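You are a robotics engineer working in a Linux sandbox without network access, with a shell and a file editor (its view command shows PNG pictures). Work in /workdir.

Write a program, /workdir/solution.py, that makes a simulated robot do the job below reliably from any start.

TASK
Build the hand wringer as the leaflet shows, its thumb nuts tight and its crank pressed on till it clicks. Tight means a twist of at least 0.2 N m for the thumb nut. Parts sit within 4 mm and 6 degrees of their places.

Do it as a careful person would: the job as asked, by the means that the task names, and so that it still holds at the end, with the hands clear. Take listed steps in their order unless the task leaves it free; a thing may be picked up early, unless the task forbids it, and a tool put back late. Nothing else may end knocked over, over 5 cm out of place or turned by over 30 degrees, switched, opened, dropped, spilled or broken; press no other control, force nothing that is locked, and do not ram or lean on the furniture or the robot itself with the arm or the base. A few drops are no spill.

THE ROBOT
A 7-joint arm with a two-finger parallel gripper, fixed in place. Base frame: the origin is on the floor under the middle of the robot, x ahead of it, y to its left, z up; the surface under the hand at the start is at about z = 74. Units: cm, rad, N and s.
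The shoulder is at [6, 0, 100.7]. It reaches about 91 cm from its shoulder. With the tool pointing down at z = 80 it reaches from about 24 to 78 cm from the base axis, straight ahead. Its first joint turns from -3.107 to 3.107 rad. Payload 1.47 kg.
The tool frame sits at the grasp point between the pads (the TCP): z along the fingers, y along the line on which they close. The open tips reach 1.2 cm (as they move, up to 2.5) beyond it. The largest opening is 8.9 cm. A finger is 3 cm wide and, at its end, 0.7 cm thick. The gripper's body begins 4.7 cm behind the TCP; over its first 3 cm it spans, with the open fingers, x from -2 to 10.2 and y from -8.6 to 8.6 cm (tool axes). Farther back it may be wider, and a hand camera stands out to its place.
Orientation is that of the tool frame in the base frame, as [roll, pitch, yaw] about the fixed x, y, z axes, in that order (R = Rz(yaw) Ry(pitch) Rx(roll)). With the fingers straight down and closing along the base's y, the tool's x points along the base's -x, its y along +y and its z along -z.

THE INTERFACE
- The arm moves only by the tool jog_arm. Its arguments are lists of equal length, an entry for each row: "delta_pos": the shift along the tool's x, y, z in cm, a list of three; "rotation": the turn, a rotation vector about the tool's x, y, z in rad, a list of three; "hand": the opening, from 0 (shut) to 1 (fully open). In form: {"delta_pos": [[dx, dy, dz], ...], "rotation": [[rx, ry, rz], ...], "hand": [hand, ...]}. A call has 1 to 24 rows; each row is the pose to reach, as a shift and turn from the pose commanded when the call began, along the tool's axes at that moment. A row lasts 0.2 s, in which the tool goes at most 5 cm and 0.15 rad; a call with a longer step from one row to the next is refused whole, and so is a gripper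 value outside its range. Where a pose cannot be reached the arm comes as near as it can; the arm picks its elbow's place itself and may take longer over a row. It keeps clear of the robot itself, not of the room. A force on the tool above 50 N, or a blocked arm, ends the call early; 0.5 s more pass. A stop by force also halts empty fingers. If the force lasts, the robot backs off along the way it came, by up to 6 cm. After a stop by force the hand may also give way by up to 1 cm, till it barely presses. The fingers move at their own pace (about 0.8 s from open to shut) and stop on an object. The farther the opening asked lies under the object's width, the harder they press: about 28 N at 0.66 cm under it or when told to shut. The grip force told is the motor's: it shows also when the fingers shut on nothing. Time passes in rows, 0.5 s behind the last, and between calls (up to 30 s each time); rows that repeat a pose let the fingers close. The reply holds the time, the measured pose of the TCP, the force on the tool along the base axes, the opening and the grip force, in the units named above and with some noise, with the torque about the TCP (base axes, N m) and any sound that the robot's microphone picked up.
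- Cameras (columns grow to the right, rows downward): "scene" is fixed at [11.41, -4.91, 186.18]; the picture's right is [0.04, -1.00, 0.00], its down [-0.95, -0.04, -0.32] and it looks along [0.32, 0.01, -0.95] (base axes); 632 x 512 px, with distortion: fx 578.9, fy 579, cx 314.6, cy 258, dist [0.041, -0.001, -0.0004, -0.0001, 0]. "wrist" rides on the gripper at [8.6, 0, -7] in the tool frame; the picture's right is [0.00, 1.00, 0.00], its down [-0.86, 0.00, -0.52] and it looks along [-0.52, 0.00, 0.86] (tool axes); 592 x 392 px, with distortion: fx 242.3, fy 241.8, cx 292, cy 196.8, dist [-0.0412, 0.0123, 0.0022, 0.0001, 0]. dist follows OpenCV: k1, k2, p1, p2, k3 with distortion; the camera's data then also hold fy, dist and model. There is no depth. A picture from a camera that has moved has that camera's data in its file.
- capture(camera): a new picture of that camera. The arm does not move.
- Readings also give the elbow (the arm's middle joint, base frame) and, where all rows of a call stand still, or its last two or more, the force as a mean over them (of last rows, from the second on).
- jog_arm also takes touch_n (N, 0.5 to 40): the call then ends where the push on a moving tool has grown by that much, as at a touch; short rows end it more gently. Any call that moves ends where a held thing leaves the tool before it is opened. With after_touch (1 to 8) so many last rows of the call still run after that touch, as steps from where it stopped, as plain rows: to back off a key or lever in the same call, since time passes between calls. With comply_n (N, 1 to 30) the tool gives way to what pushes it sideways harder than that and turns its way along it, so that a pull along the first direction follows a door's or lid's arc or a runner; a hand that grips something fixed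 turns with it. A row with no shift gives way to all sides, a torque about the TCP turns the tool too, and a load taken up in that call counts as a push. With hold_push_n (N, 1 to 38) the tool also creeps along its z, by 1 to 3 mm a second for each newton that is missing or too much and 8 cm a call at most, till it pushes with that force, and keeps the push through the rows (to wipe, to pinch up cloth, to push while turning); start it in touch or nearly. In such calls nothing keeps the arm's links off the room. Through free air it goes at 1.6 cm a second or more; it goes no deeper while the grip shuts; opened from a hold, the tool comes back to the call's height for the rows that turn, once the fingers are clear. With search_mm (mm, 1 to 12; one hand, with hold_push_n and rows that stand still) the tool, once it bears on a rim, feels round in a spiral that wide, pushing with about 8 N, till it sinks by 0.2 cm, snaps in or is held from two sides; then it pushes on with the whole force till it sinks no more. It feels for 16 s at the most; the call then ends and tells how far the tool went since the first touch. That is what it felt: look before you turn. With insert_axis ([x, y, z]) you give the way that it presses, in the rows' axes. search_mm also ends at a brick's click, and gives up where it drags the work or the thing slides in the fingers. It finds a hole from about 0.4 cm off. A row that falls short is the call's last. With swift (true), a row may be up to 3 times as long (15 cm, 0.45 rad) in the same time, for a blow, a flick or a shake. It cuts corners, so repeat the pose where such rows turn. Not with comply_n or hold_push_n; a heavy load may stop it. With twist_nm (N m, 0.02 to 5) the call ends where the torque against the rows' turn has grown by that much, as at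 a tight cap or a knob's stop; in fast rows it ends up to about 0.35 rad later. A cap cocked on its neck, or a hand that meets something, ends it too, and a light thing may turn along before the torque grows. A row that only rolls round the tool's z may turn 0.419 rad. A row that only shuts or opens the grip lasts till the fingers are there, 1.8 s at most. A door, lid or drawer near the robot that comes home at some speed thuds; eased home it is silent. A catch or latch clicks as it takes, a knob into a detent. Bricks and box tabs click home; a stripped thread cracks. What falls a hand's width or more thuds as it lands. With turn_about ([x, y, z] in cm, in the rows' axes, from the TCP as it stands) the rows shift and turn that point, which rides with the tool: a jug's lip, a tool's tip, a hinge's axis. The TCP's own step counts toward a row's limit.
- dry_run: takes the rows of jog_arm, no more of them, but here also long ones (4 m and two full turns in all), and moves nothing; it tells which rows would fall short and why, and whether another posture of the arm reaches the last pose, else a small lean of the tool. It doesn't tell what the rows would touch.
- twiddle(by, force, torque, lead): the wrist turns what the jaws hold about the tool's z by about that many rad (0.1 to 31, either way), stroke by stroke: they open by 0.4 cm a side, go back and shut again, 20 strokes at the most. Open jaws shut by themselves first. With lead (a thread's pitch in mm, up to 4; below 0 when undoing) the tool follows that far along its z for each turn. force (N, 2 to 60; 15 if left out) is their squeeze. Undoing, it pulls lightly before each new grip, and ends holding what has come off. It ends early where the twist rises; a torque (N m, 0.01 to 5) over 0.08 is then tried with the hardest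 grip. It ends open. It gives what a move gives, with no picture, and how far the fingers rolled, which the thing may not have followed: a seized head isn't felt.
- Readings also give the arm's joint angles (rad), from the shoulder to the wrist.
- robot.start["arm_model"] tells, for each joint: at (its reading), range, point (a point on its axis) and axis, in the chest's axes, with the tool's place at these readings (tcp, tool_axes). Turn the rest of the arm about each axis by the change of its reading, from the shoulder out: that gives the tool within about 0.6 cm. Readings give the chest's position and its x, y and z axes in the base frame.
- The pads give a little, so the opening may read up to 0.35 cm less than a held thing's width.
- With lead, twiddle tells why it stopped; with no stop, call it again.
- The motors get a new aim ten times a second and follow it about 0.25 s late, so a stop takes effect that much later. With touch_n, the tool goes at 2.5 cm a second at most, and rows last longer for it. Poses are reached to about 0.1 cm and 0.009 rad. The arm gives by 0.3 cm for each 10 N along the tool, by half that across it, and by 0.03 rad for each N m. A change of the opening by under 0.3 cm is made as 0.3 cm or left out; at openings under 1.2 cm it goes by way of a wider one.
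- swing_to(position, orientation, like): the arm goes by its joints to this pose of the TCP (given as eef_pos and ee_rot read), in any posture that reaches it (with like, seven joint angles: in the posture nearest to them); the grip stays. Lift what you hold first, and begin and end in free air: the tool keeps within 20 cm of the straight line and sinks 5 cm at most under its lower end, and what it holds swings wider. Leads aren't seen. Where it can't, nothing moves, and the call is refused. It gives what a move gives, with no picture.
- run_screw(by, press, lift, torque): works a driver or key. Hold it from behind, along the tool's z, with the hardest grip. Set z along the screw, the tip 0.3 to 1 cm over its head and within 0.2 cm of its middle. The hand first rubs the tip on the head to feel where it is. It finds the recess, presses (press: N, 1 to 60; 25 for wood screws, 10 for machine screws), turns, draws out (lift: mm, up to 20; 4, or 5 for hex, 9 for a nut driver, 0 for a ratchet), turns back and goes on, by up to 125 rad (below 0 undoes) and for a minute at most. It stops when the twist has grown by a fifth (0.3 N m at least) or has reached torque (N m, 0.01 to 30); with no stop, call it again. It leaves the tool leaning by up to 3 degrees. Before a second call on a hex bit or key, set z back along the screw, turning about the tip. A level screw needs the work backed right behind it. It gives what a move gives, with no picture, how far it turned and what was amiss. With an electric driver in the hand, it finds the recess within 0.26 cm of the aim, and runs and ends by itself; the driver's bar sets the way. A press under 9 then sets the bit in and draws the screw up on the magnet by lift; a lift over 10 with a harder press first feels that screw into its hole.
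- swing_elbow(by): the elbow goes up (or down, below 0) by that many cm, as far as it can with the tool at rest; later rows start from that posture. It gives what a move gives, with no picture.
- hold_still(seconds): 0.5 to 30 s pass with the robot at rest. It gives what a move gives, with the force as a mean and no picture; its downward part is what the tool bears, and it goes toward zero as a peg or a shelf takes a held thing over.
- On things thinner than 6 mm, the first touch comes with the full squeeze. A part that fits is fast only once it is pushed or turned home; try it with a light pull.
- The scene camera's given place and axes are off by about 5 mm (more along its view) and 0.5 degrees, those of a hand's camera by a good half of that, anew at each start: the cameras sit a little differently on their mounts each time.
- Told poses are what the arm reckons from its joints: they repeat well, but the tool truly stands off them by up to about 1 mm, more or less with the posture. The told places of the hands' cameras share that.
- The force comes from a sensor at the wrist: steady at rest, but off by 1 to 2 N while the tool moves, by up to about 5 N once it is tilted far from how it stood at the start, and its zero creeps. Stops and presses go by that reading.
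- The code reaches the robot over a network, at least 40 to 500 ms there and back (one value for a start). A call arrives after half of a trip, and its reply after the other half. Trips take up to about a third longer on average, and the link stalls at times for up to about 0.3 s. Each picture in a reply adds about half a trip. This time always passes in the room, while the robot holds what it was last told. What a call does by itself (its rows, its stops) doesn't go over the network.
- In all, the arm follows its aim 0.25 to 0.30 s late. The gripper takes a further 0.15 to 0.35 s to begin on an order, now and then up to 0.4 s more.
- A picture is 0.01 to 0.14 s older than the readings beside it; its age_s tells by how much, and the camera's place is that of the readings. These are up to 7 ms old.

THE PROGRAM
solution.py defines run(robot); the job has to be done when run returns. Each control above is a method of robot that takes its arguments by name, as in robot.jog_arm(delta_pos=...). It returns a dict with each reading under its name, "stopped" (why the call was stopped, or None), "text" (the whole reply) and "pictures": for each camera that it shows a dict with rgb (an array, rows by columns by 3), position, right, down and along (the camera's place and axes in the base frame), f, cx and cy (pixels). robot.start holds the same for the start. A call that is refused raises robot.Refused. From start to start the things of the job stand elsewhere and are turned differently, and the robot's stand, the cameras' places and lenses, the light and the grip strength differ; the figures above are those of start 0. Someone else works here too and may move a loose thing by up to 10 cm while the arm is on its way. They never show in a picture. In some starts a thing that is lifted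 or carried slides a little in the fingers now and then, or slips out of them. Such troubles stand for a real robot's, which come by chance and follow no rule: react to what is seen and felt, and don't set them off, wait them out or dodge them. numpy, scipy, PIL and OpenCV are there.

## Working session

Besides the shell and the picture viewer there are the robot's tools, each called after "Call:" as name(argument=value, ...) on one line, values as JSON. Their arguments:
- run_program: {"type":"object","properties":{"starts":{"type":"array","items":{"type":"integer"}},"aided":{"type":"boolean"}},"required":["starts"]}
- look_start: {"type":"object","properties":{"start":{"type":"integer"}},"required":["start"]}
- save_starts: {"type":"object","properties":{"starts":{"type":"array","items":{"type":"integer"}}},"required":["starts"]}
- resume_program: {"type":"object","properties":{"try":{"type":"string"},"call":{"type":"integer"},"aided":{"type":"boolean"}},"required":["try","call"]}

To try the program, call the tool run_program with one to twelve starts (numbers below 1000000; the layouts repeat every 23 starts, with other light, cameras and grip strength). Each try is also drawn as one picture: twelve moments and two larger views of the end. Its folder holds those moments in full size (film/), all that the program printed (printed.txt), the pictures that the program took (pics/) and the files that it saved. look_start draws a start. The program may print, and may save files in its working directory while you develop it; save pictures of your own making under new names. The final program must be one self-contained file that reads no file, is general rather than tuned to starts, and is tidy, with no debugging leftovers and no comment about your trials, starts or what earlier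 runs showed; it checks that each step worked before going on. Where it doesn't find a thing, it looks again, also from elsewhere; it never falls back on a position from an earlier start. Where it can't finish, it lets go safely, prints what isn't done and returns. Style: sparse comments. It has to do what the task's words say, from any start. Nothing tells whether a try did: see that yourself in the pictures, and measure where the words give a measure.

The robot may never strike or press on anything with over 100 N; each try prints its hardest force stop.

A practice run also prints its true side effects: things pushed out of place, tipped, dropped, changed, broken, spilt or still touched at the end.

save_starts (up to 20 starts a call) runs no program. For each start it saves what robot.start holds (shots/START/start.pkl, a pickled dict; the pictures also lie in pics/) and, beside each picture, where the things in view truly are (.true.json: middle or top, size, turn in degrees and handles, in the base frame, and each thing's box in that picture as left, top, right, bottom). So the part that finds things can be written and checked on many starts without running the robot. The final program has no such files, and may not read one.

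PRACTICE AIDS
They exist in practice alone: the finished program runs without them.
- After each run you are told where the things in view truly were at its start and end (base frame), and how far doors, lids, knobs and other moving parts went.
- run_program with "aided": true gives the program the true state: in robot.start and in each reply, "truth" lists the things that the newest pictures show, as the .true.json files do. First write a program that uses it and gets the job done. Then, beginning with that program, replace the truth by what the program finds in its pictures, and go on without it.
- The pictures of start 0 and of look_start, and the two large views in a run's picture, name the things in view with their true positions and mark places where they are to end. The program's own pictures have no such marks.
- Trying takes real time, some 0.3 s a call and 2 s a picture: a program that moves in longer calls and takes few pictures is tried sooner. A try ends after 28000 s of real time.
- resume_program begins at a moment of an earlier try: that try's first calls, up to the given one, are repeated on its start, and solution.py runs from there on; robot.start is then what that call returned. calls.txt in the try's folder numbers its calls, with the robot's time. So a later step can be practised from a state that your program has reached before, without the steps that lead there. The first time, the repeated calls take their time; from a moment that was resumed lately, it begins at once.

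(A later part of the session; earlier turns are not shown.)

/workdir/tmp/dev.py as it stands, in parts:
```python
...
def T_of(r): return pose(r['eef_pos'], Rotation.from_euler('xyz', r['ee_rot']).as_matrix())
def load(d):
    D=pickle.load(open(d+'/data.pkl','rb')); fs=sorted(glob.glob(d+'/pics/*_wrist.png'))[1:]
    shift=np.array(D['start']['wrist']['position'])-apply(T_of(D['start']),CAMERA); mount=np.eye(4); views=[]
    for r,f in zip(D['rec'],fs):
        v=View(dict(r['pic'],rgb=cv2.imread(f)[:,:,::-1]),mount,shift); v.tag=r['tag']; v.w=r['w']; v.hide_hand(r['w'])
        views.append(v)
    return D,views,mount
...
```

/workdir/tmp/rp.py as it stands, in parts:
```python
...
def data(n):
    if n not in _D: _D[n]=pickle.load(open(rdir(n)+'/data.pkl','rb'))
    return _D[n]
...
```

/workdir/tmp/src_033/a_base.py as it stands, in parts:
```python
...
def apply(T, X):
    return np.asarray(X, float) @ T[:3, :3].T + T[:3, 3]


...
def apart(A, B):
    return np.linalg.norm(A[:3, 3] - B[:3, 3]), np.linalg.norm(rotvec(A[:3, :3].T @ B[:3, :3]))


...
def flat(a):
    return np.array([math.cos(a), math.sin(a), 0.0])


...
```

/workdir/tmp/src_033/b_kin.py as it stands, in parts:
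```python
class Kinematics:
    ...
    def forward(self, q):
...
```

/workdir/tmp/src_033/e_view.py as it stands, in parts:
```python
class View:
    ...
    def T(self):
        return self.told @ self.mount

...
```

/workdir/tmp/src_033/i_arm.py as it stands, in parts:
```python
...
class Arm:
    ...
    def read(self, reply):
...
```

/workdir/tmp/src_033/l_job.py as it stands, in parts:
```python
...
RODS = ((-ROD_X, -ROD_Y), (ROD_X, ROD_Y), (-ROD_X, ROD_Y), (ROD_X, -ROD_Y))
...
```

```bash
cd /workdir && export OMP_NUM_THREADS=1 OPENBLAS_NUM_THREADS=1; cat tmp/rp.py | head -50; cat > tmp/t70.py <<'EOF'
__name__='x'
exec(open('/workdir/tmp/rp.py').read())
for n in (311,313,334,329,341):
    D=data(n); k=Kinematics(D['start']); 
    if n==311: print(k.lo,k.hi)
    rows=sorted(D['snaps'],key=lambda s:s['reply']['joint angles'][3])[:4]
    for s in rows:
        r=s['reply']; T=T_of(r); print(n,s['call'],s['by'],np.array(r['joint angles']),T[:3,3],'lean %.1f'%math.degrees(math.acos(-T[2,2])), 'fk err',(k.forward(np.array(r['joint angles']))[0]-T)[:3,3])
EOF
python3 tmp/t70.py
```

```text
exec(open('/workdir/tmp/dev.py').read())
class Fake:
    class Refused(Exception): pass
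def rdir(n): return os.path.dirname(sorted(glob.glob('/workdir/runs/*_start%d/data.pkl'%n))[-1]) if isinstance(n,int) else '/workdir/runs/'+n
_D={}
def data(n):
    if n not in _D: _D[n]=pickle.load(open(rdir(n)+'/data.pkl','rb'))
    return _D[n]
def pics(n): return sorted(glob.glob(rdir(n)+'/pics/*.png'),key=lambda f:(int(os.path.basename(f).split('_')[0]),f))
def snap_of(n,k): return [s for s in data(n)['snaps'] if s['n']==k][0]
def view_at(n,k,mount=None,tone=None):
    s=snap_of(n,k); e=data(n)['end']
    v=View(dict(s['pic'],rgb=cv2.imread(pics(n)[k+1])[:,:,::-1]),e['mount'].copy() if mount is None else mount,s['shift'])
    v.hide_hand(s['width']); v.colours=colour_maps(v.rgb,e['tone']); return v
def state(n,k):
    s=snap_of(n,k) if k else data(n)['end']; r=Fake(); r.start=dict(data(n)['start']); r.start.update(s['reply'])
    r.start['pictures']={c:json.load(open('%s/pics/000_%s.json'%(rdir(n),c))) for c in ('wrist','scene')}
    job=Job(r); w,a,g=job.world,job.arm,job.sight; w.dropped=s['dropped']
    for name,T,score,seat,held in s['things']:
        t=Thing(KN[name],T); t.score,t.seat=score,seat; w.things.append(t)
        if held: a.load,a.grasp=t,s['grasp']
    g.mount,g.tone,g.shift=s['mount'].copy(),s['tone'],s['shift']; job.todo=STEPS[len(STEPS)-s['todo']:]
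    return job
def show(items,out='/workdir/tmp/o.png',sc=1,cols=2,lines=True):
    ims=[]
    for n,k in items:
        j=state(n,k); im=draw(view_at(n,k),j.world.things if lines else [],sc); cv2.putText(im,'%s #%d'%(n,k),(4,14),0,.5,(0,255,255),1); ims.append(im)
    grid(ims,out,cols)
def grid(ims,out='/workdir/tmp/o.png',cols=2):
    while len(ims)%cols: ims.append(0*ims[0])
    cv2.imwrite(out,np.vstack([np.hstack(ims[i:i+cols]) for i in range(0,len(ims),cols)]))
def big(v,things,t,sc=3,size=(200,130)):
    im=cv2.resize(v.rgb[:,:,::-1].astype(np.uint8),None,fx=sc,fy=sc,interpolation=cv2.INTER_CUBIC)
    for x in ([t] if t else []):
        p,_=x.kind.edges(apply(inv(x.T),v.eye)); X=apply(x.T,p); ok=(apply(inv(v.T),X)[:,2]>2)&v.inside(v.project(X))
        for o in things: ok&=o.entry(X,v.eye-X,-.06)>1
        for u in v.project(X[ok]): cv2.circle(im,tuple(int(c) for c in (u+.5)*sc-.5),1,(255,255,0),-1)
    c=(v.project(t.middle) if t else np.array([296,200]))*sc
    return cv2.getRectSubPix(im,(size[0]*sc,size[1]*sc),tuple(map(float,c)))
[-3.05 -2.02 -3.05 -0.05 -3.05 -1.66 -3.05] [3.05 2.06 3.05 3.16 3.05 3.11 3.05]
311 486 <lambda> [ 0.98  1.06 -0.01  0.41  0.02  1.67  1.41] [44.77 57.29 96.88] lean 0.4 fk err [ 0.01  0.   -0.07]
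311 613 <lambda> [ 0.88  1.03  0.03  0.41 -0.01  1.69  1.18] [49.14 53.33 98.53] lean 0.8 fk err [-0.02  0.05 -0.03]
311 472 line_up [ 0.97  1.06  0.02  0.47 -0.01  1.63  0.14] [44.74 57.46 95.25] lean 0.5 fk err [ 0.04 -0.02 -0.03]
311 225 <lambda> [ 0.94  1.02 -0.04  0.48  0.04  1.64  1.65] [47.06 55.44 97.07] lean 0.2 fk err [ 0.03 -0.01 -0.06]
313 587 <lambda> [ 0.86  1.07  0.04  0.34 -0.04  1.74  1.02] [50.34 51.79 98.62] lean 0.5 fk err [-0.01  0.01  0.02]
313 482 <lambda> [ 0.93  1.06  0.07  0.4  -0.06  1.7   0.76] [45.83 55.65 96.74] lean 1.3 fk err [0.04 0.04 0.06]
313 573 line_up [ 0.86  1.08  0.    0.41 -0.    1.7  -0.01] [50.45 51.9  95.19] lean 2.6 fk err [ 0.02 -0.01 -0.06]
313 637 reach_nut [ 0.93  0.97  0.06  0.54 -0.05  1.64 -0.43] [45.74 55.66 98.06] lean 0.2 fk err [-0.02  0.08  0.06]
334 604 <lambda> [ 0.88  1.04  0.05  0.37 -0.06  1.72  0.98] [49.13 53.21 99.38] lean 1.0 fk err [0.01 0.   0.03]
334 500 <lambda> [ 0.95  1.07  0.1   0.39 -0.08  1.68  0.69] [44.75 57.26 97.32] lean 0.7 fk err [-0.07  0.04  0.  ]
334 148 <lambda> [0.82 1.05 0.06 0.41 0.16 1.68 1.59] [48.54 54.07 98.17] lean 11.7 fk err [-0.01  0.07 -0.03]
334 221 <lambda> [ 0.93  1.04 -0.01  0.43  0.01  1.67  1.66] [47.1  55.3  97.21] lean 0.0 fk err [-0.06  0.04  0.04]
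329 380 confirm [ 1.66  1.25 -0.1   0.57 -0.35  0.99 -2.14] [ 8.72 80.14 84.3 ] lean 29.8 fk err [-0.11  0.01  0.03]
329 384 memorise [ 1.66  1.33 -0.11  0.58 -0.37  0.92 -2.09] [ 8.63 80.15 79.22] lean 30.3 fk err [ 0.01 -0.01 -0.04]
329 449 confirm [ 0.45  1.13  0.02  0.68 -0.02  1.33  0.46] [70.28 31.28 82.98] lean 0.0 fk err [-0.05  0.03  0.06]
329 274 confirm [ 0.38  1.16 -0.04  0.7   0.02  1.08  0.1 ] [77.58 27.07 83.1 ] lean 12.0 fk err [ 0.04 -0.1   0.07]
341 97 <lambda> [ 1.13  0.9  -0.03  0.53  0.02  1.71  1.63] [ 34.75  59.98 102.63] lean 0.5 fk err [ 0.07 -0.01  0.11]
341 577 set_down [ 0.28  1.24 -0.    0.58  0.    2.11  0.  ] [56.25 14.66 81.27] lean 45.3 fk err [ 0.04 -0.01  0.02]
341 396 memorise [ 1.77  1.25 -0.15  0.72 -0.36  0.91  1.15] [ 2.2  78.66 79.29] lean 29.9 fk err [ 0.07  0.01 -0.04]
341 392 confirm [ 1.78  1.16 -0.15  0.74 -0.36  0.96  1.13] [ 2.24 78.65 84.27] lean 30.2 fk err [-0.06  0.03  0.03]
```

```bash
cd /workdir && export OMP_NUM_THREADS=1 OPENBLAS_NUM_THREADS=1; cat > tmp/t71.py <<'EOF'
__name__='x'
exec(open('/workdir/tmp/rp.py').read())
from scipy.optimize import brentq,fsolve
D=data(334); k=Kinematics(D['start']); print(k.shoulder,k.point[0])
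for z in (93.4,94.2,95.2,97):
  out=[]
  for q4 in (0.63,0.46,0.4,0.35,0.3,0.2,0.1,0):
    def f(x):
        T=k.forward(np.array([0.9,x[0],0,q4,0,x[1],0]))[0]; return [T[2,3]-z,T[:3,2]@flat(.9)*30]
    x=fsolve(f,[1,1.7]); T=k.forward(np.array([0.9,x[0],0,q4,0,x[1],0]))[0]; out.append('%.2f:%.2f'%(q4,np.linalg.norm(T[:2,3]-k.point[0][:2])))
  print(z,out)
seen={}
for d in sorted(glob.glob('/workdir/runs/03[0-3]_start*/data.pkl')):
    n=int(d.split('start')[1].split('/')[0]); D=pickle.load(open(d,'rb')); k=Kinematics(D['start'])
    b=[[t for t in s['things'] if t[0]=='bed' or 'bed' in t[0]] for s in D['snaps']]; b=[x[0][1] for x in b if x]
    if not b: continue
    X=apply(b[-1],[(x,y,0) for x,y in RODS]); seen.setdefault(n%23,[]).append((n,round(np.linalg.norm(X[:,:2]-k.point[0][:2],axis=1).max(),1),round(apart(b[3],b[-1])[0],1)))
for l in sorted(seen): print(l,[(a,float(b),float(c)) for a,b,c in seen[l]])
EOF
python3 tmp/t71.py; grep -l "find_bed" runs/*/log.txt
```

```text
[  5.99   0.   100.71] [  5.99   0.   100.71]
93.4 ['0.63:69.67', '0.46:70.08', '0.40:70.11', '0.35:70.09', '0.30:70.03', '0.20:69.78', '0.10:69.36', '0.00:68.78']
94.2 ['0.63:69.44', '0.46:69.85', '0.40:69.88', '0.35:69.86', '0.30:69.80', '0.20:69.55', '0.10:69.13', '0.00:68.55']
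95.2 ['0.63:69.14', '0.46:69.55', '0.40:69.58', '0.35:69.56', '0.30:69.50', '0.20:69.25', '0.10:68.83', '0.00:68.24']
97 ['0.63:68.55', '0.46:68.97', '0.40:69.00', '0.35:68.98', '0.30:68.91', '0.20:68.66', '0.10:68.23', '0.00:67.64']
0 [(276, 51.0, 1.4), (322, 52.3, 0.2)]
1 [(300, 54.0, 0.2)]
2 [(301, 57.0, 0.1)]
3 [(302, 50.3, 0.1)]
4 [(303, 60.9, 0.1)]
5 [(304, 50.8, 0.1)]
6 [(305, 64.2, 0.2)]
7 [(283, 61.7, 0.2), (329, 61.8, 0.2)]
8 [(307, 54.8, 0.1)]
9 [(308, 55.9, 0.2)]
10 [(309, 44.1, 0.1)]
11 [(287, 48.3, 0.2), (333, 48.3, 0.1)]
12 [(311, 69.3, 0.1), (334, 69.3, 0.2)]
13 [(289, 63.9, 0.3), (335, 63.7, 0.2)]
14 [(313, 68.3, 0.2)]
15 [(291, 53.2, 0.0), (337, 53.2, 0.1)]
16 [(292, 64.4, 0.5), (315, 64.7, 0.1)]
17 [(270, 60.7, 0.2), (339, 60.6, 0.2)]
18 [(271, 50.9, 0.3), (340, 51.4, 0.1)]
19 [(272, 66.8, 0.2), (341, 66.5, 0.2)]
20 [(273, 63.4, 0.1), (342, 63.4, 0.2)]
21 [(274, 61.4, 0.2), (343, 61.6, 0.1)]
22 [(275, 56.5, 0.4), (275, 56.6, 0.1), (344, 56.5, 0.1)]
runs/017_start230/log.txt
runs/017_start233/log.txt
runs/017_start236/log.txt
runs/018_start230/log.txt
runs/018_start233/log.txt
runs/018_start236/log.txt
runs/018_start240/log.txt
runs/021_start253/log.txt
runs/021_start254/log.txt
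runs/021_start255/log.txt
runs/021_start257/log.txt
runs/021_start258/log.txt
runs/021_start259/log.txt
runs/021_start261/log.txt
runs/021_start262/log.txt
runs/021_start264/log.txt
runs/021_start265/log.txt
runs/021_start268/log.txt
runs/025_start267/log.txt
runs/025_start288/log.txt
runs/026_start266/log.txt
runs/030_start270/log.txt
runs/030_start271/log.txt
runs/030_start272/log.txt
runs/030_start273/log.txt
runs/030_start274/log.txt
runs/030_start275/log.txt
runs/030_start276/log.txt
runs/030_start283/log.txt
runs/030_start287/log.txt
runs/030_start289/log.txt
runs/030_start291/log.txt
runs/030_start292/log.txt
runs/031_start275/log.txt
runs/032_start300/log.txt
runs/032_start301/log.txt
runs/032_start302/log.txt
runs/032_start303/log.txt
runs/032_start304/log.txt
runs/032_start305/log.txt
runs/032_start307/log.txt
runs/032_start308/log.txt
runs/032_start309/log.txt
runs/032_start311/log.txt
runs/032_start313/log.txt
runs/032_start315/log.txt
runs/033_start322/log.txt
runs/033_start329/log.txt
runs/033_start333/log.txt
runs/033_start334/log.txt
runs/033_start335/log.txt
runs/033_start337/log.txt
runs/033_start339/log.txt
runs/033_start340/log.txt
runs/033_start341/log.txt
runs/033_start342/log.txt
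runs/033_start343/log.txt
runs/033_start344/log.txt
```

```bash
cd /workdir && cat src/c_shape.py src/d_kinds.py
```

```text
class Shape:
    """A part's edges, round outlines and solids, in its own axes."""

    def __init__(self, step=0.3):
        self.step = step
        self.points, self.tangents = np.zeros((0, 3)), np.zeros((0, 3))
        self.cones, self.boxes, self.rounds = [], [], []

    def add(self, points, tangents):
        self.points = np.vstack([self.points, points])
        self.tangents = np.vstack([self.tangents, np.broadcast_to(tangents, points.shape)])

    def fractions(self, length):
        n = max(2, int(length / self.step + 0.37))
        return ((np.arange(n) + 0.7) / (n + 0.4))[:, None]

    def line(self, a, b):
        a, b = np.array(a, float), np.array(b, float)
        self.add(a + (b - a) * self.fractions(np.linalg.norm(b - a)), unit(b - a))

    def ring(self, centre, axis, radius, start=0.0, sweep=2 * math.pi, n=24):
        u, v = np.eye(3)[(axis + 1) % 3], np.eye(3)[(axis + 2) % 3]
        a = (start + sweep * (np.arange(n) + 0.5) / n)[:, None]
        self.add(centre + radius * (np.cos(a) * u + np.sin(a) * v), np.cos(a) * v - np.sin(a) * u)

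    def outline(self, corners, z):
        for a, b in zip(corners, corners[1:] + corners[:1]):
            self.line((*a, z), (*b, z))

    def prism(self, corners, lo, hi):
        self.outline(corners, lo)
        self.outline(corners, hi)
        for c in corners:
            self.line((*c, lo), (*c, hi))

    def box(self, lo, hi):
        self.boxes.append((np.array(lo, float), np.array(hi, float)))

    def rod(self, centre, axis, lo, hi, radius, end_radius=None, rings=(0, 1)):
        ends = [np.array(centre, float) + np.eye(3)[axis] * t for t in (lo, hi)]
        radii = (radius, end_radius or radius)
        f = self.fractions(hi - lo)
        self.cones.append((ends[0] + (ends[1] - ends[0]) * f, axis, radii[0] + (radii[1] - radii[0]) * f))
        self.rounds.append((np.array(centre, float), axis, lo, hi, sum(radii) / 2))
        for i in rings:
            self.ring(ends[i], axis, radii[i], n=24 if radius > 0.6 else 12)

    def edges(self, eye):
        """Points and tangents of all edges, with the outlines of round solids as seen from `eye`."""
        points, tangents = [self.points], [self.tangents]
        for spine, axis, radius in self.cones:
            a = np.eye(3)[axis]
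            d = (eye - spine[0]) * (1 - a)
            s = np.minimum(radius / (np.linalg.norm(d) + 1e-9), 1.0)
            d = unit(d)
            side = np.cross(a, d)
            for sign in (-1, 1):
                points.append(spine + radius * (s * d + sign * np.sqrt(1 - s * s) * side))
                tangents.append(np.broadcast_to(a, spine.shape))
        return np.vstack(points), np.vstack(tangents)

    def entry(self, X, D, grow=0.0):
        """The least t >= 0 at which each ray X + t D is inside a solid; inf if it never is."""
        D = np.where(np.abs(D) < 1e-9, 1e-9, D)
        X = np.broadcast_to(X, D.shape)
        best = np.full(len(D), np.inf)
        for lo, hi in self.boxes:
            g = np.maximum(grow, (lo - hi) * 0.45)
            a, b = (lo - g - X) / D, (hi + g - X) / D
            near, far = np.maximum(np.minimum(a, b).max(1), 0), np.maximum(a, b).min(1)
            best = np.where(near < far, np.minimum(best, near), best)
        for centre, axis, lo, hi, radius in self.rounds:
            Y = X - centre
            i, j = (axis + 1) % 3, (axis + 2) % 3
            A = D[:, i] ** 2 + D[:, j] ** 2
            B = D[:, i] * Y[:, i] + D[:, j] * Y[:, j]
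            root = np.sqrt(np.maximum(B * B - A * (Y[:, i] ** 2 + Y[:, j] ** 2 - (radius + grow) ** 2), 0))
            a, b = (lo - grow - Y[:, axis]) / D[:, axis], (hi + grow - Y[:, axis]) / D[:, axis]
            near = np.maximum(np.maximum(np.minimum(a, b), (-B - root) / A), 0)
            far = np.minimum(np.maximum(a, b), (-B + root) / A)
            best = np.where(near < far, np.minimum(best, near), best)
        return best

    def distance(self, X):
        """Distance of points from the solids, negative inside."""
        best = np.full(len(X), np.inf)
        for lo, hi in self.boxes:
            d = np.maximum(lo - X, X - hi)
            best = np.minimum(best, np.linalg.norm(np.maximum(d, 0), axis=1) + np.minimum(d.max(1), 0))
        for centre, axis, lo, hi, radius in self.rounds:
            Y = X - centre
            a = np.maximum(lo - Y[:, axis], Y[:, axis] - hi)
            r = np.hypot(Y[:, (axis + 1) % 3], Y[:, (axis + 2) % 3]) - radius
            best = np.minimum(best, np.hypot(np.maximum(a, 0), np.maximum(r, 0)) + np.minimum(np.maximum(a, r), 0))
        return best


def rectangle(x, y):
    return [(-x, -y), (x, -y), (x, y), (-x, y)]


# The closing direction (None: any across the part's axis), the width, and where the fingertips may go:
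# spots on the part, with shifts across the fingers and along them.
Grip = collections.namedtuple("Grip", "across width spots sideways deeper", defaults=((0.0,), (0.0,)))


class Kind(Shape):
    """A kind of part: its shape, colours, ways of lying, like turns and places to grip."""

    def __init__(self, name, count, colours, step, axis=None):
        super().__init__(step)
        self.name, self.count, self.colours, self.axis = name, count, colours.split(), axis
        self.rests, self.twins, self.grips = [np.eye(3)], [np.eye(3), rz(math.pi)], []
        self.lookalike, self.marks, self.berth = None, None, 0.0

    def hull(self):
        points = [np.array(list(itertools.product(*zip(lo, hi)))) for lo, hi in self.boxes]
        rims = Shape()
        for centre, axis, lo, hi, radius in self.rounds:
            for t in (lo, hi):
                rims.ring(centre + np.eye(3)[axis] * t, axis, radius, start=-math.pi / 16, n=16)
        return np.vstack(points + [rims.points])

    def middle(self):
        return (self.hull.min(0) + self.hull.max(0)) / 2

    def radius(self):
        return np.linalg.norm(self.hull - self.middle, axis=1).max()

    def skin(self):
        return np.vstack([self.hull, self.edges(np.array([70.0, 80.0, 90.0]))[0][::3]])

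    def marrow(self):
        X = self.middle + np.ptp(self.hull, axis=0) * (np.random.default_rng(0).random((1500, 3)) - 0.5)
        return X[self.distance(X) < -0.18][:120]

    def resting(self, R, xy, level):
        """The pose with axes R whose middle is over xy and whose lowest point is at `level`."""
        return pose([*(np.asarray(xy[:2]) - (R @ self.middle)[:2]), level - (self.hull @ R[2]).min()], R)


def make_bed():
    k = Kind("bed", 1, "green", 0.6)
    k.box((-14.5, -6.5, 0), (14.5, 6.5, 2.0))
    k.outline(rectangle(14.43, 6.45), 2.0)
    k.outline(rectangle(9.37, 3.17), 2.36)
    k.outline(rectangle(9.11, 2.91), 2.36)
    for x, y in rectangle(ROD_X, ROD_Y):
        k.rod((x, y, 0), 2, 2.0, ROD_TOP, 0.4, rings=(1,))
    return k


def make_pan():
    k = Kind("drip pan", 1, "pale", 0.5)
    k.box((-8.98, -2.82, 0), (8.98, 2.82, 1.52))
    k.outline(rectangle(8.98, 2.79), 0)
    k.outline(rectangle(8.98, 2.79), 1.52)
    k.outline(rectangle(8.7, 2.58), 1.52)
    k.grips = [Grip(1, 5.6, [(0, 0, 0.7)], (0.0, 1.5))]
    return k


def make_block(name, colour, height, grooves):
    k = Kind(name, 2, colour, 0.3)
    k.box((-1.08, -4.15, 0), (1.08, 4.15, height))
    k.prism(rectangle(1.08, 4.17), 0, height)
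    for z, side in itertools.product((0, height), (-1, 1)):
        k.ring((0, side * ROD_Y, z), 2, 0.44, n=12)
        if z in grooves:
            k.line((-1.08, side * 0.56, z), (1.08, side * 0.56, z))
    for z, x in itertools.product(grooves, (-1.08, 1.08)):
        k.ring((x, 0, z), 0, 0.56, math.pi * (z > 0), math.pi, n=6)
    k.rests += [ry(math.pi / 2), rx(math.pi / 2)]
    depths = sorted({round(z, 1) for z in (height - 0.7, height - 1.3, height / 2, 0.7)})
    k.grips = [Grip(0, 2.2, [(0, y, z) for y in (0, -1.3, 1.3, -2.6, 2.6) for z in depths]),
               Grip(1, 8.25, [(0, 0, z) for z in depths], (0.0, -0.7, 0.7), (0.0, 0.6))]
    return k


def make_pedestal():
    k = make_block("pedestal block", "green", 4.93, [4.93])
    k.rests.append(ry(math.pi))
    k.lookalike, k.marks = pose((0, 0, 4.93), ry(math.pi)), Kind("notch", 1, "green", 0.3)
    for x in (-1.08, 1.08):
        k.marks.ring((x, 0, 4.93), 0, 0.56, math.pi + 0.35, math.pi - 0.7, n=12)
    k.marks.boxes = k.boxes
    return k


def make_wood():
    k = make_block("wooden block", "brown", 4.03, [0, 4.03])
    k.twins += [rx(math.pi), ry(math.pi)]
    return k


def make_pressure():
    k = make_block("pressure block", "red", 1.72, [0])
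    k.box((-1.03, -1.27, 1.03), (1.03, 1.27, 3.51))
    k.prism(rectangle(1.03, 1.25), 1.72, 3.51)
    k.rests.append(ry(math.pi))
    k.grips.append(Grip(0, 2.15, [(0, 0, 2.3)]))
    return k


def make_roller(name, colour, end):
    k = Kind(name, 1, colour, 0.5, axis=0)
    k.rod((0, 0, 0), 0, -9.68, 9.68, 2.0)
    k.rod((0, 0, 0), 0, -10.15, 10.15, 0.8, rings=())
    k.rod((0, 0, 0), 0, -12.87, end, 0.5)
    k.grips = [Grip(None, 4.0, [(0, 0, 0)], (1.5, 0.0), (1.0,))]
    return k


def make_drive():
    k = make_roller("drive roller", "pale", 16.2)
    k.rod((0, 0, 0), 0, 14.28, COLLAR, 0.85)
    k.twins, k.lookalike = [np.eye(3)], pose(R=rz(math.pi))
    return k


def make_idle():
    return make_roller("idle roller", "tan", 12.87)


def make_bridge():
    k = Kind("bridge", 1, "red", 0.4)
    half = [(10.4, -1.5), (10.4, -4.18), (12.6, -4.18), (12.6, 4.18), (10.4, 4.18), (10.4, 1.5)]
    k.prism(half + [(-x, -y) for x, y in half], 0.08, 0.76)
    k.prism(rectangle(7.42, 0.65), 0.76, 2.52)
    k.box((-12.6, -1.5, 0), (12.6, 1.5, 0.8))
    k.box((10.4, -4.2, 0), (12.6, 4.2, 0.8))
    k.box((-12.6, -4.2, 0), (-10.4, 4.2, 0.8))
    k.box((-7.5, -0.7, 0), (7.5, 0.7, 2.6))
    for x, y in rectangle(ROD_X, ROD_Y):
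        k.ring((x, y, 0.76), 2, 0.45, n=12)
    k.grips = [Grip(1, 1.4, [(0, 0, z) for z in (1.1, 1.5, 1.9, 2.2)])]
    return k


def make_spring():
    k = Kind("spring", 4, "black", 0.2, axis=2)
    k.rod((0, 0, 0), 2, 0, 2.25, 0.72)
    k.rests.append(ry(math.pi / 2))
    k.twins = [np.eye(3), rx(math.pi)]
    k.grips = [Grip(across, width, [(0, 0, 1.15)], (0.0, -0.5, 0.5, -1.0, 1.0), (0.0, 0.45))
               for across, width in ((None, 1.5), (2, 2.3))]
    return k


def make_nut():
    k = Kind("thumb nut", 4, "brass", 0.2, axis=2)
    k.rod((0, 0, 0), 2, 0.43, 1.54, 1.28)
    k.rod((0, 0, 0), 2, 0, 0.43, 0.84, rings=(0,))
    for z in (0, 1.54):
        k.ring((0, 0, z), 2, 0.38, n=12)
    k.rests += [ry(math.pi / 2), ry(math.pi)]
    k.grips = [Grip(None, 2.6, [(0, 0, 1.0)], (0.0, -0.5, 0.5, -1.0, 1.0), (0.0, 0.45))]
    k.twins, k.lookalike = [np.eye(3)], pose((0, 0, 1.54), ry(math.pi))
    return k


def make_crank():
    k = Kind("crank", 1, "red brown", 0.25)
    k.rod((0, 0, 0), 0, 0, 1.83, 1.06)
    k.ring((0, 0, 0), 0, 0.61, n=12)
    k.box((0.85, -1.0, -4.6), (1.56, 1.0, 0))
    for x, y in itertools.product((0.85, 1.56), (-1.0, 1.0)):
        k.line((x, y, -0.9), (x, y, -3.9))
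    k.rod((0, 0, -4.6), 0, 0.85, 1.56, 1.03)
    k.rod((0, 0, -4.6), 0, 1.7, 3.0, 0.75, 0.88, rings=())
    k.rod((0, 0, -4.6), 0, 3.0, 4.5, 0.88, 1.0, rings=())
    k.rod((0, 0, -4.6), 0, 4.5, 6.0, 1.0, 1.05, rings=())
    k.rod((0, 0, -4.6), 0, 6.0, 6.47, 0.86, rings=(1,))
    k.rests = [rx(math.pi / 2), rx(-math.pi / 2), ry(-1.386)]
    k.grips = [Grip(2, 6.7, [(x, 0, -2.27) for x in (1.4, 1.8, 2.2)], deeper=(0.67,)),
               Grip(0, 5.63, [(3.655, 0, -4.6)], deeper=(0.67, -0.05))]
    k.twins = [np.eye(3)]
    return k


def make_leaflet():
    k = Kind("leaflet", 1, "pale", 0.8)
    k.box((0, -21, 0), (0.4, 21, 29.7))
    for y, z in ((-21, 0.2), (21, 29.7)):
        k.line((0, -21, z), (0, 21, z))
        k.line((0, y, 0), (0, y, 29.7))
    k.rests, k.twins, k.berth = [ry(math.pi / 6)], [np.eye(3)], 1.0
    return k


def make_fingers():
    """The outline of the open fingers, in the tool's axes."""
    k = Kind("fingers", 1, "black", 0.1)
    k.box((-2, -5, -8), (3, 5, -4.7))
    for side in (-1, 1):
        k.line((1.56, side * 4.7, 1.01), (1.56, side * 5.1, 1.01))
        k.line((1.1, side * 4.39, 0.97), (-1.1, side * 4.39, 0.97))
        k.line((-1.3, side * 4.39, 0.8), (-1.3, side * 4.39, -1.2))
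        k.line((1.56, side * 5.15, 1.0), (1.56, side * 5.15, 0.0))
    return k


def make_board(name, half_width, pegs=(), chocks=()):
    k = Kind(name, 1, "wood", 0.8)
    k.box((-17, -half_width, 0), (17, half_width, BOARD))
    k.outline(rectangle(17, half_width), BOARD)
    for y in pegs:
        k.rod((2.5, y, 0), 2, BOARD, BOARD + 1.0, 0.25, rings=(1,))
        k.twins, k.lookalike = [np.eye(3)], pose(R=rz(math.pi))
    studs = [(2.5, y) for y in pegs] + [corner for x in (6, 8) for y in chocks for corner in rectangle(x, y)]
    k.studs = np.array([(x, y, BOARD + 0.4) for x, y in studs])
    return k


BED, PAN, BRIDGE, CRANK, LEAFLET = make_bed(), make_pan(), make_bridge(), make_crank(), make_leaflet()
PEDESTAL, WOOD, PRESSURE = make_pedestal(), make_wood(), make_pressure()
DRIVE, IDLE, SPRING, NUT = make_drive(), make_idle(), make_spring(), make_nut()
FINGERS = make_fingers()
BOARDS = [make_board("roller board", 15, chocks=(3, 6, 10, 13)),
          make_board("parts board", 13, pegs=(-8.7, -2.9, 2.9, 8.7))]
SCENERY = [LEAFLET] + BOARDS
PARTS = [BRIDGE, DRIVE, IDLE, PAN, PEDESTAL, WOOD, PRESSURE, CRANK, NUT, SPRING]


class Thing:
    def __init__(self, kind, T):
        self.kind, self.T = kind, T
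        self.score, self.evidence, self.seat = 0.0, 0.0, None

    @property
    def middle(self):
        return apply(self.T, self.kind.middle)

    def distance(self, X):
        return self.kind.distance(apply(inv(self.T), X))

    def beyond(self, xy):
        """How far points lie outside the footprint of a board or the bed."""
        return (np.abs((xy - self.T[:2, 3]) @ self.T[:2, :2]) - self.kind.boxes[0][1][:2]).max(-1)

    def entry(self, X, D, grow=0.0):
        back = inv(self.T)
        return self.kind.entry(apply(back, X), D @ back[:3, :3].T, grow)

    def clashes(self, other):
        if np.linalg.norm(self.middle - other.middle) > self.kind.radius + other.kind.radius:
            return False
        return any(b.distance(apply(a.T, a.kind.marrow)).min() < -0.15 for a, b in ((self, other), (other, self)))
```

```bash
cd /workdir && cat src/h_world.py; grep -h "> find_bed" -A12 runs/03[0-3]*/log.txt | grep -c "find_bed"; grep -l "> find_bed" runs/0*/log.txt | tr '\n' ' '
```

```text
def tip(opening):
    """How far the fingertips reach beyond the TCP."""
    return math.sqrt(5.47 ** 2 - (opening / 2 - 0.9) ** 2) - 2.96


@functools.lru_cache(maxsize=None)
def hand_balls(opening):
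    """The gripper as balls [x, y, z, radius] in the tool's axes."""
    w, t, balls = opening / 2, tip(opening), []

    def grid(xs, ys, zs, radius):
        balls.extend((x, side * y, z, radius) for x in xs for y in ys for z in zs for side in (-1, 1))

    def link(a, b, radius):
        for f in (0.25, 0.5, 0.75, 1.0):
            grid((-0.6, 0.6), [a[0] + f * (b[0] - a[0])], [a[1] + f * (b[1] - a[1])], radius)

    grid(np.linspace(-1.5, 1.5, 7), (w, w + 0.7), [t], 0.0)
    grid(np.linspace(-1.15, 1.15, 5), [w + 0.35], t - np.linspace(0.35, 3.55, 6), 0.35)
    grid((-0.35, 0.35), [w + 1.0], t - np.linspace(1.35, 3.9, 4), 0.5)
    knuckle, bulge = (w + 1.0, t - 4.5), (min(w + 4.2, 7.8), t - 7.2)
    grid((-0.65, 0.65), [knuckle[0]], [knuckle[1]], 0.65)
    link(knuckle, (2.0, -7.4), 0.7)
    link(knuckle, bulge, 0.8)
    link(bulge, (3.5, -9.0), 0.8)
    grid((-1.2, -0.05, 1.1, 2.2), np.linspace(0.5, 4.3, 5), [-5.5], 0.8)
    grid((-0.9, 0.5, 1.9), np.linspace(0.7, 4.0, 3), [-7.0], 1.1)
    grid((-1.7, 1.7), (1.0, 3.1), (-10.0, -12.5, -15.0), 2.1)
    grid([-4.1], [0.9], (-9.4, -10.6), 1.3)
    for x, z in ((-2.8, -6.6), (-3.9, -7.6), (-5.0, -8.6)):
        grid([x], (0.55, 1.6), [z], 0.7)
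    grid([9.3], [0.6], [-7.9], 1.9)
    link((0.5, -12.0), (0.5, -22.0), 4.2)
    balls.extend((x, 0.0, z, 1.5) for x, z in ((5.0, -11.5), (7.3, -10.0)))
    return np.array(balls)


class World:
    """What stands on the table, as last seen."""

    def __init__(self):
        self.things, self.dropped = [], False

    def of(self, kind):
        return [t for t in self.things if t.kind is kind]

    def loose(self):
        return [t for t in self.things if t.kind in PARTS and t.seat is None]

    def fitted(self, kind):
        return [t for t in self.of(kind) if t.seat is not None]

    def levels(self, kind, xy):
        """The heights at which a kind may lie, each with the cells where it may."""
        boards = [t for t in self.things if t.kind in BOARDS]
        if kind not in PARTS:
            return [(TABLE, True)]
        slack = min(2.0, 0.4 * kind.radius)
        on_bed = [(TABLE + BED_TOP, bed.beyond(xy) < 0) for bed in self.of(BED) if self.dropped]
        if len(boards) < len(BOARDS):
            return [(TABLE, True), (TABLE + BOARD, True)] + on_bed
        out = np.min([b.beyond(xy) for b in boards], axis=0)
        return [(TABLE, out > -slack), (TABLE + BOARD, out < slack)] + on_bed

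    @staticmethod
    def propped(thing, others):
        """Whether a tilted thing stands on something and leans on something."""
        X = apply(thing.T, thing.kind.skin)
        low = X[:, 2].min()
        X = X[X[:, 2] > low + 0.35]
        return low > TABLE - 0.25 and any(o.distance(X).min() < 0.2 for o in others)

    def settle(self, thing, views, others, close):
        """Fits a guess to the pictures: level first, then free to tilt if that suits clearly better."""
        kind, (x, y, _, _, _, spin) = thing.kind, np.eye(6)
        upright = kind.axis is not None and abs(thing.T[2, kind.axis]) > 0.9
        for half, n in [(1.6, 13), (0.5, 9)] if kind.radius > 8 else [(0.45, 9)]:
            spans = [(x, half, n), (y, half, n)] + [(spin, min(0.25, half / kind.radius), n)] * (not upright)
            leap(thing, views, others, lattice(*spans), 5 + 8 * half + 6 * close, 0.5 + half)
        refine(thing, views, others, firmness(1.0, 0.002, 0.05, 0.2), (2, 1.5, 1.5))
        if not judge(thing, views, others):
            return False
        if close and kind in PARTS and thing.score > 0.15 and not (kind is SPRING and upright):
            free = Thing(kind, thing.T)
            refine(free, views, others, firmness(1.0, 0.3, 0.5, 0.2), (7, 6, 5, 4, 3, 3, 2, 2, 1.5))
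            if self.propped(free, others) and judge(free, views, others) and free.score > thing.score + 0.05:
                thing.T, thing.score, thing.evidence = free.T, free.score, free.evidence
        return True

    def try_leaning(self, thing, views):
        """Tips a thing each way, and keeps the lean that suits the pictures much better."""
        kind, R, others = thing.kind, thing.T[:3, :3], [t for t in self.things if t is not thing]
        low = apply(thing.T, kind.hull)[:, 2].min()
        levels = [level for level in (TABLE, TABLE + BOARD, TABLE + BED_TOP) if low - 1.5 < level < low + 0.5]
        axes, best = [axis for axis in R.T if abs(axis[2]) < 0.5], thing
        judge(thing, views, others)
        for axis, angle, level in itertools.product(axes, (0.12, -0.12, 0.28, -0.28), levels):
            guess = Thing(kind, kind.resting(turn(axis * angle) @ R, thing.middle, level))
            refine(guess, views, others, firmness(1.0, 0.3, 0.5, 0.2), (7, 5, 4, 3, 2, 1.5))
            if judge(guess, views, others) and guess.score > max(best.score, thing.score + 0.12):
                best = guess
        thing.T, thing.score = best.T, best.score

    def guess(self, views, kinds, centre, radius, close, firm):
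        reach = radius + max(k.radius for k in kinds)
        eyes = np.array([v.eye for v in views])
        span = 150 if kinds == [LEAFLET] else eyes[:, 2].max() - TABLE + 5
        lo = np.maximum(centre - reach, eyes.min(0) - span)[:2]
        hi = np.minimum(centre + reach, eyes.max(0) + span)[:2]
        scans = functools.lru_cache(maxsize=None)(lambda cell: Scan(views, lo, hi, cell))
        for kind in kinds:
            scan = scans(0.5 if kind.radius > 8 else 0.2 if close else 0.25)
            area = np.linalg.norm(scan.xy - centre[:2], axis=2) < radius
            area &= np.linalg.norm(scan.xy, axis=2) > (55 if kind is LEAFLET else 20)
            guesses = [g for level, cells in self.levels(kind, scan.xy)
                       for g in scan.guesses(kind, level, area & cells, kind.count + 2)]
            guesses = (Thing(kind, T) for _, T in sorted(guesses, key=lambda g: -g[0]))
            guesses = (g for g in guesses if not any(g.clashes(t) for t in firm if t.kind not in BOARDS))
            yield from itertools.islice(guesses, 4 + (3 if close else 5) * kind.count)

    def detect(self, views, kinds, centre, radius, close=False):
        """Looks afresh for things of these kinds within `radius` of `centre`."""
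        def fit(thing):
            return self.settle(thing, views, firm + [o for o in old if not o.clashes(thing)], close)

        old = [t for t in self.things if t.kind in kinds and t.seat is None
               and np.linalg.norm((t.middle - centre)[:2]) < radius]
        firm = [t for t in self.things if t not in old]
        again = [Thing(t.kind, t.T) for t in old]
        in_view = [fit(t) for t in again]
        found = list(itertools.compress(again, in_view))
        found += filter(fit, list(self.guess(views, kinds, centre, radius, close, firm)))
        found += filter(fit, [Thing(t.kind, t.T @ t.kind.lookalike) for t in found
                              if t.score > 0.25 and t.kind.lookalike is not None])
        self.things = firm + [t for t, seen in zip(old, in_view) if not seen]
        for thing in sorted(found, key=lambda t: -t.evidence * (1.1 if t.T[2, 2] > 0.9 else 1)):
            spare = len(self.of(thing.kind)) - thing.kind.count
            if close:
                needed = 0.45 if spare >= 0 and not any(thing.clashes(t) for t in old) else 0.3
            else:
                needed = 0.25 if spare < (2 if thing.kind.count > 2 else 0) else 1.0
            if thing.score > needed and not any(thing.clashes(t) for t in self.things
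                                                if (t.kind in BOARDS) == (thing.kind in BOARDS)):
                self.things.append(thing)

    def clearance(self, balls, skip=(), enough=5.0):
        X = balls[:, :3]
        best = min(enough, (X[:, 2] - balls[:, 3]).min() - TABLE)
        lo, hi = (X - balls[:, 3:]).min(0), (X + balls[:, 3:]).max(0)
        for thing in self.things:
            kind = thing.kind
            if thing not in skip and np.maximum(lo - thing.middle, thing.middle - hi).max() < kind.radius + enough:
                local, radii = apply(inv(thing.T), X), balls[:, 3] + kind.berth
                gap = np.maximum(np.abs(local - kind.middle) - np.ptp(kind.hull, axis=0) / 2, 0)
                near = np.linalg.norm(gap, axis=1) - radii < max(best, 0.01)
                if near.any():
                    best = min(best, (kind.distance(local[near]) - radii[near]).min())
        return best

    def headroom(self, balls):
        """The gap over anything that may have been pushed into the way unseen."""
        floor = TABLE + 4
        for bed in self.of(BED):
            floor = np.where(bed.beyond(balls[:, :2]) - balls[:, 3] < 7, TABLE + ROD_TOP - 1, floor)
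        return (balls[:, 2] - balls[:, 3] - floor).min()

    def move_bed(self, T):
        bed = self.of(BED)[0]
        bed.T = T
        for thing in self.things:
            if thing.seat is not None:
                thing.T = T @ thing.seat


def placed(T, balls):
    return np.c_[apply(T, balls[:, :3]), balls[:, 3]]


def specks(points):
    return np.c_[points, np.zeros(len(points))]
329
runs/017_start230/log.txt runs/017_start233/log.txt runs/017_start236/log.txt runs/018_start230/log.txt runs/018_start233/log.txt runs/018_start236/log.txt runs/018_start240/log.txt runs/021_start253/log.txt runs/021_start254/log.txt runs/021_start255/log.txt runs/021_start257/log.txt runs/021_start258/log.txt runs/021_start259/log.txt runs/021_start261/log.txt runs/021_start262/log.txt runs/021_start264/log.txt runs/021_start265/log.txt runs/021_start268/log.txt runs/025_start267/log.txt runs/025_start288/log.txt runs/026_start266/log.txt runs/030_start270/log.txt runs/030_start271/log.txt runs/030_start272/log.txt runs/030_start273/log.txt runs/030_start274/log.txt runs/030_start275/log.txt runs/030_start276/log.txt runs/030_start283/log.txt runs/030_start287/log.txt runs/030_start289/log.txt runs/030_start291/log.txt runs/030_start292/log.txt runs/031_start275/log.txt runs/032_start300/log.txt runs/032_start301/log.txt runs/032_start302/log.txt runs/032_start303/log.txt runs/032_start304/log.txt runs/032_start305/log.txt runs/032_start307/log.txt runs/032_start308/log.txt runs/032_start309/log.txt runs/032_start311/log.txt runs/032_start313/log.txt runs/032_start315/log.txt runs/033_start322/log.txt runs/033_start329/log.txt runs/033_start333/log.txt runs/033_start334/log.txt runs/033_start335/log.txt runs/033_start337/log.txt runs/033_start339/log.txt runs/033_start340/log.txt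 runs/033_start341/log.txt runs/033_start342/log.txt runs/033_start343/log.txt runs/033_start344/log.txt 
```

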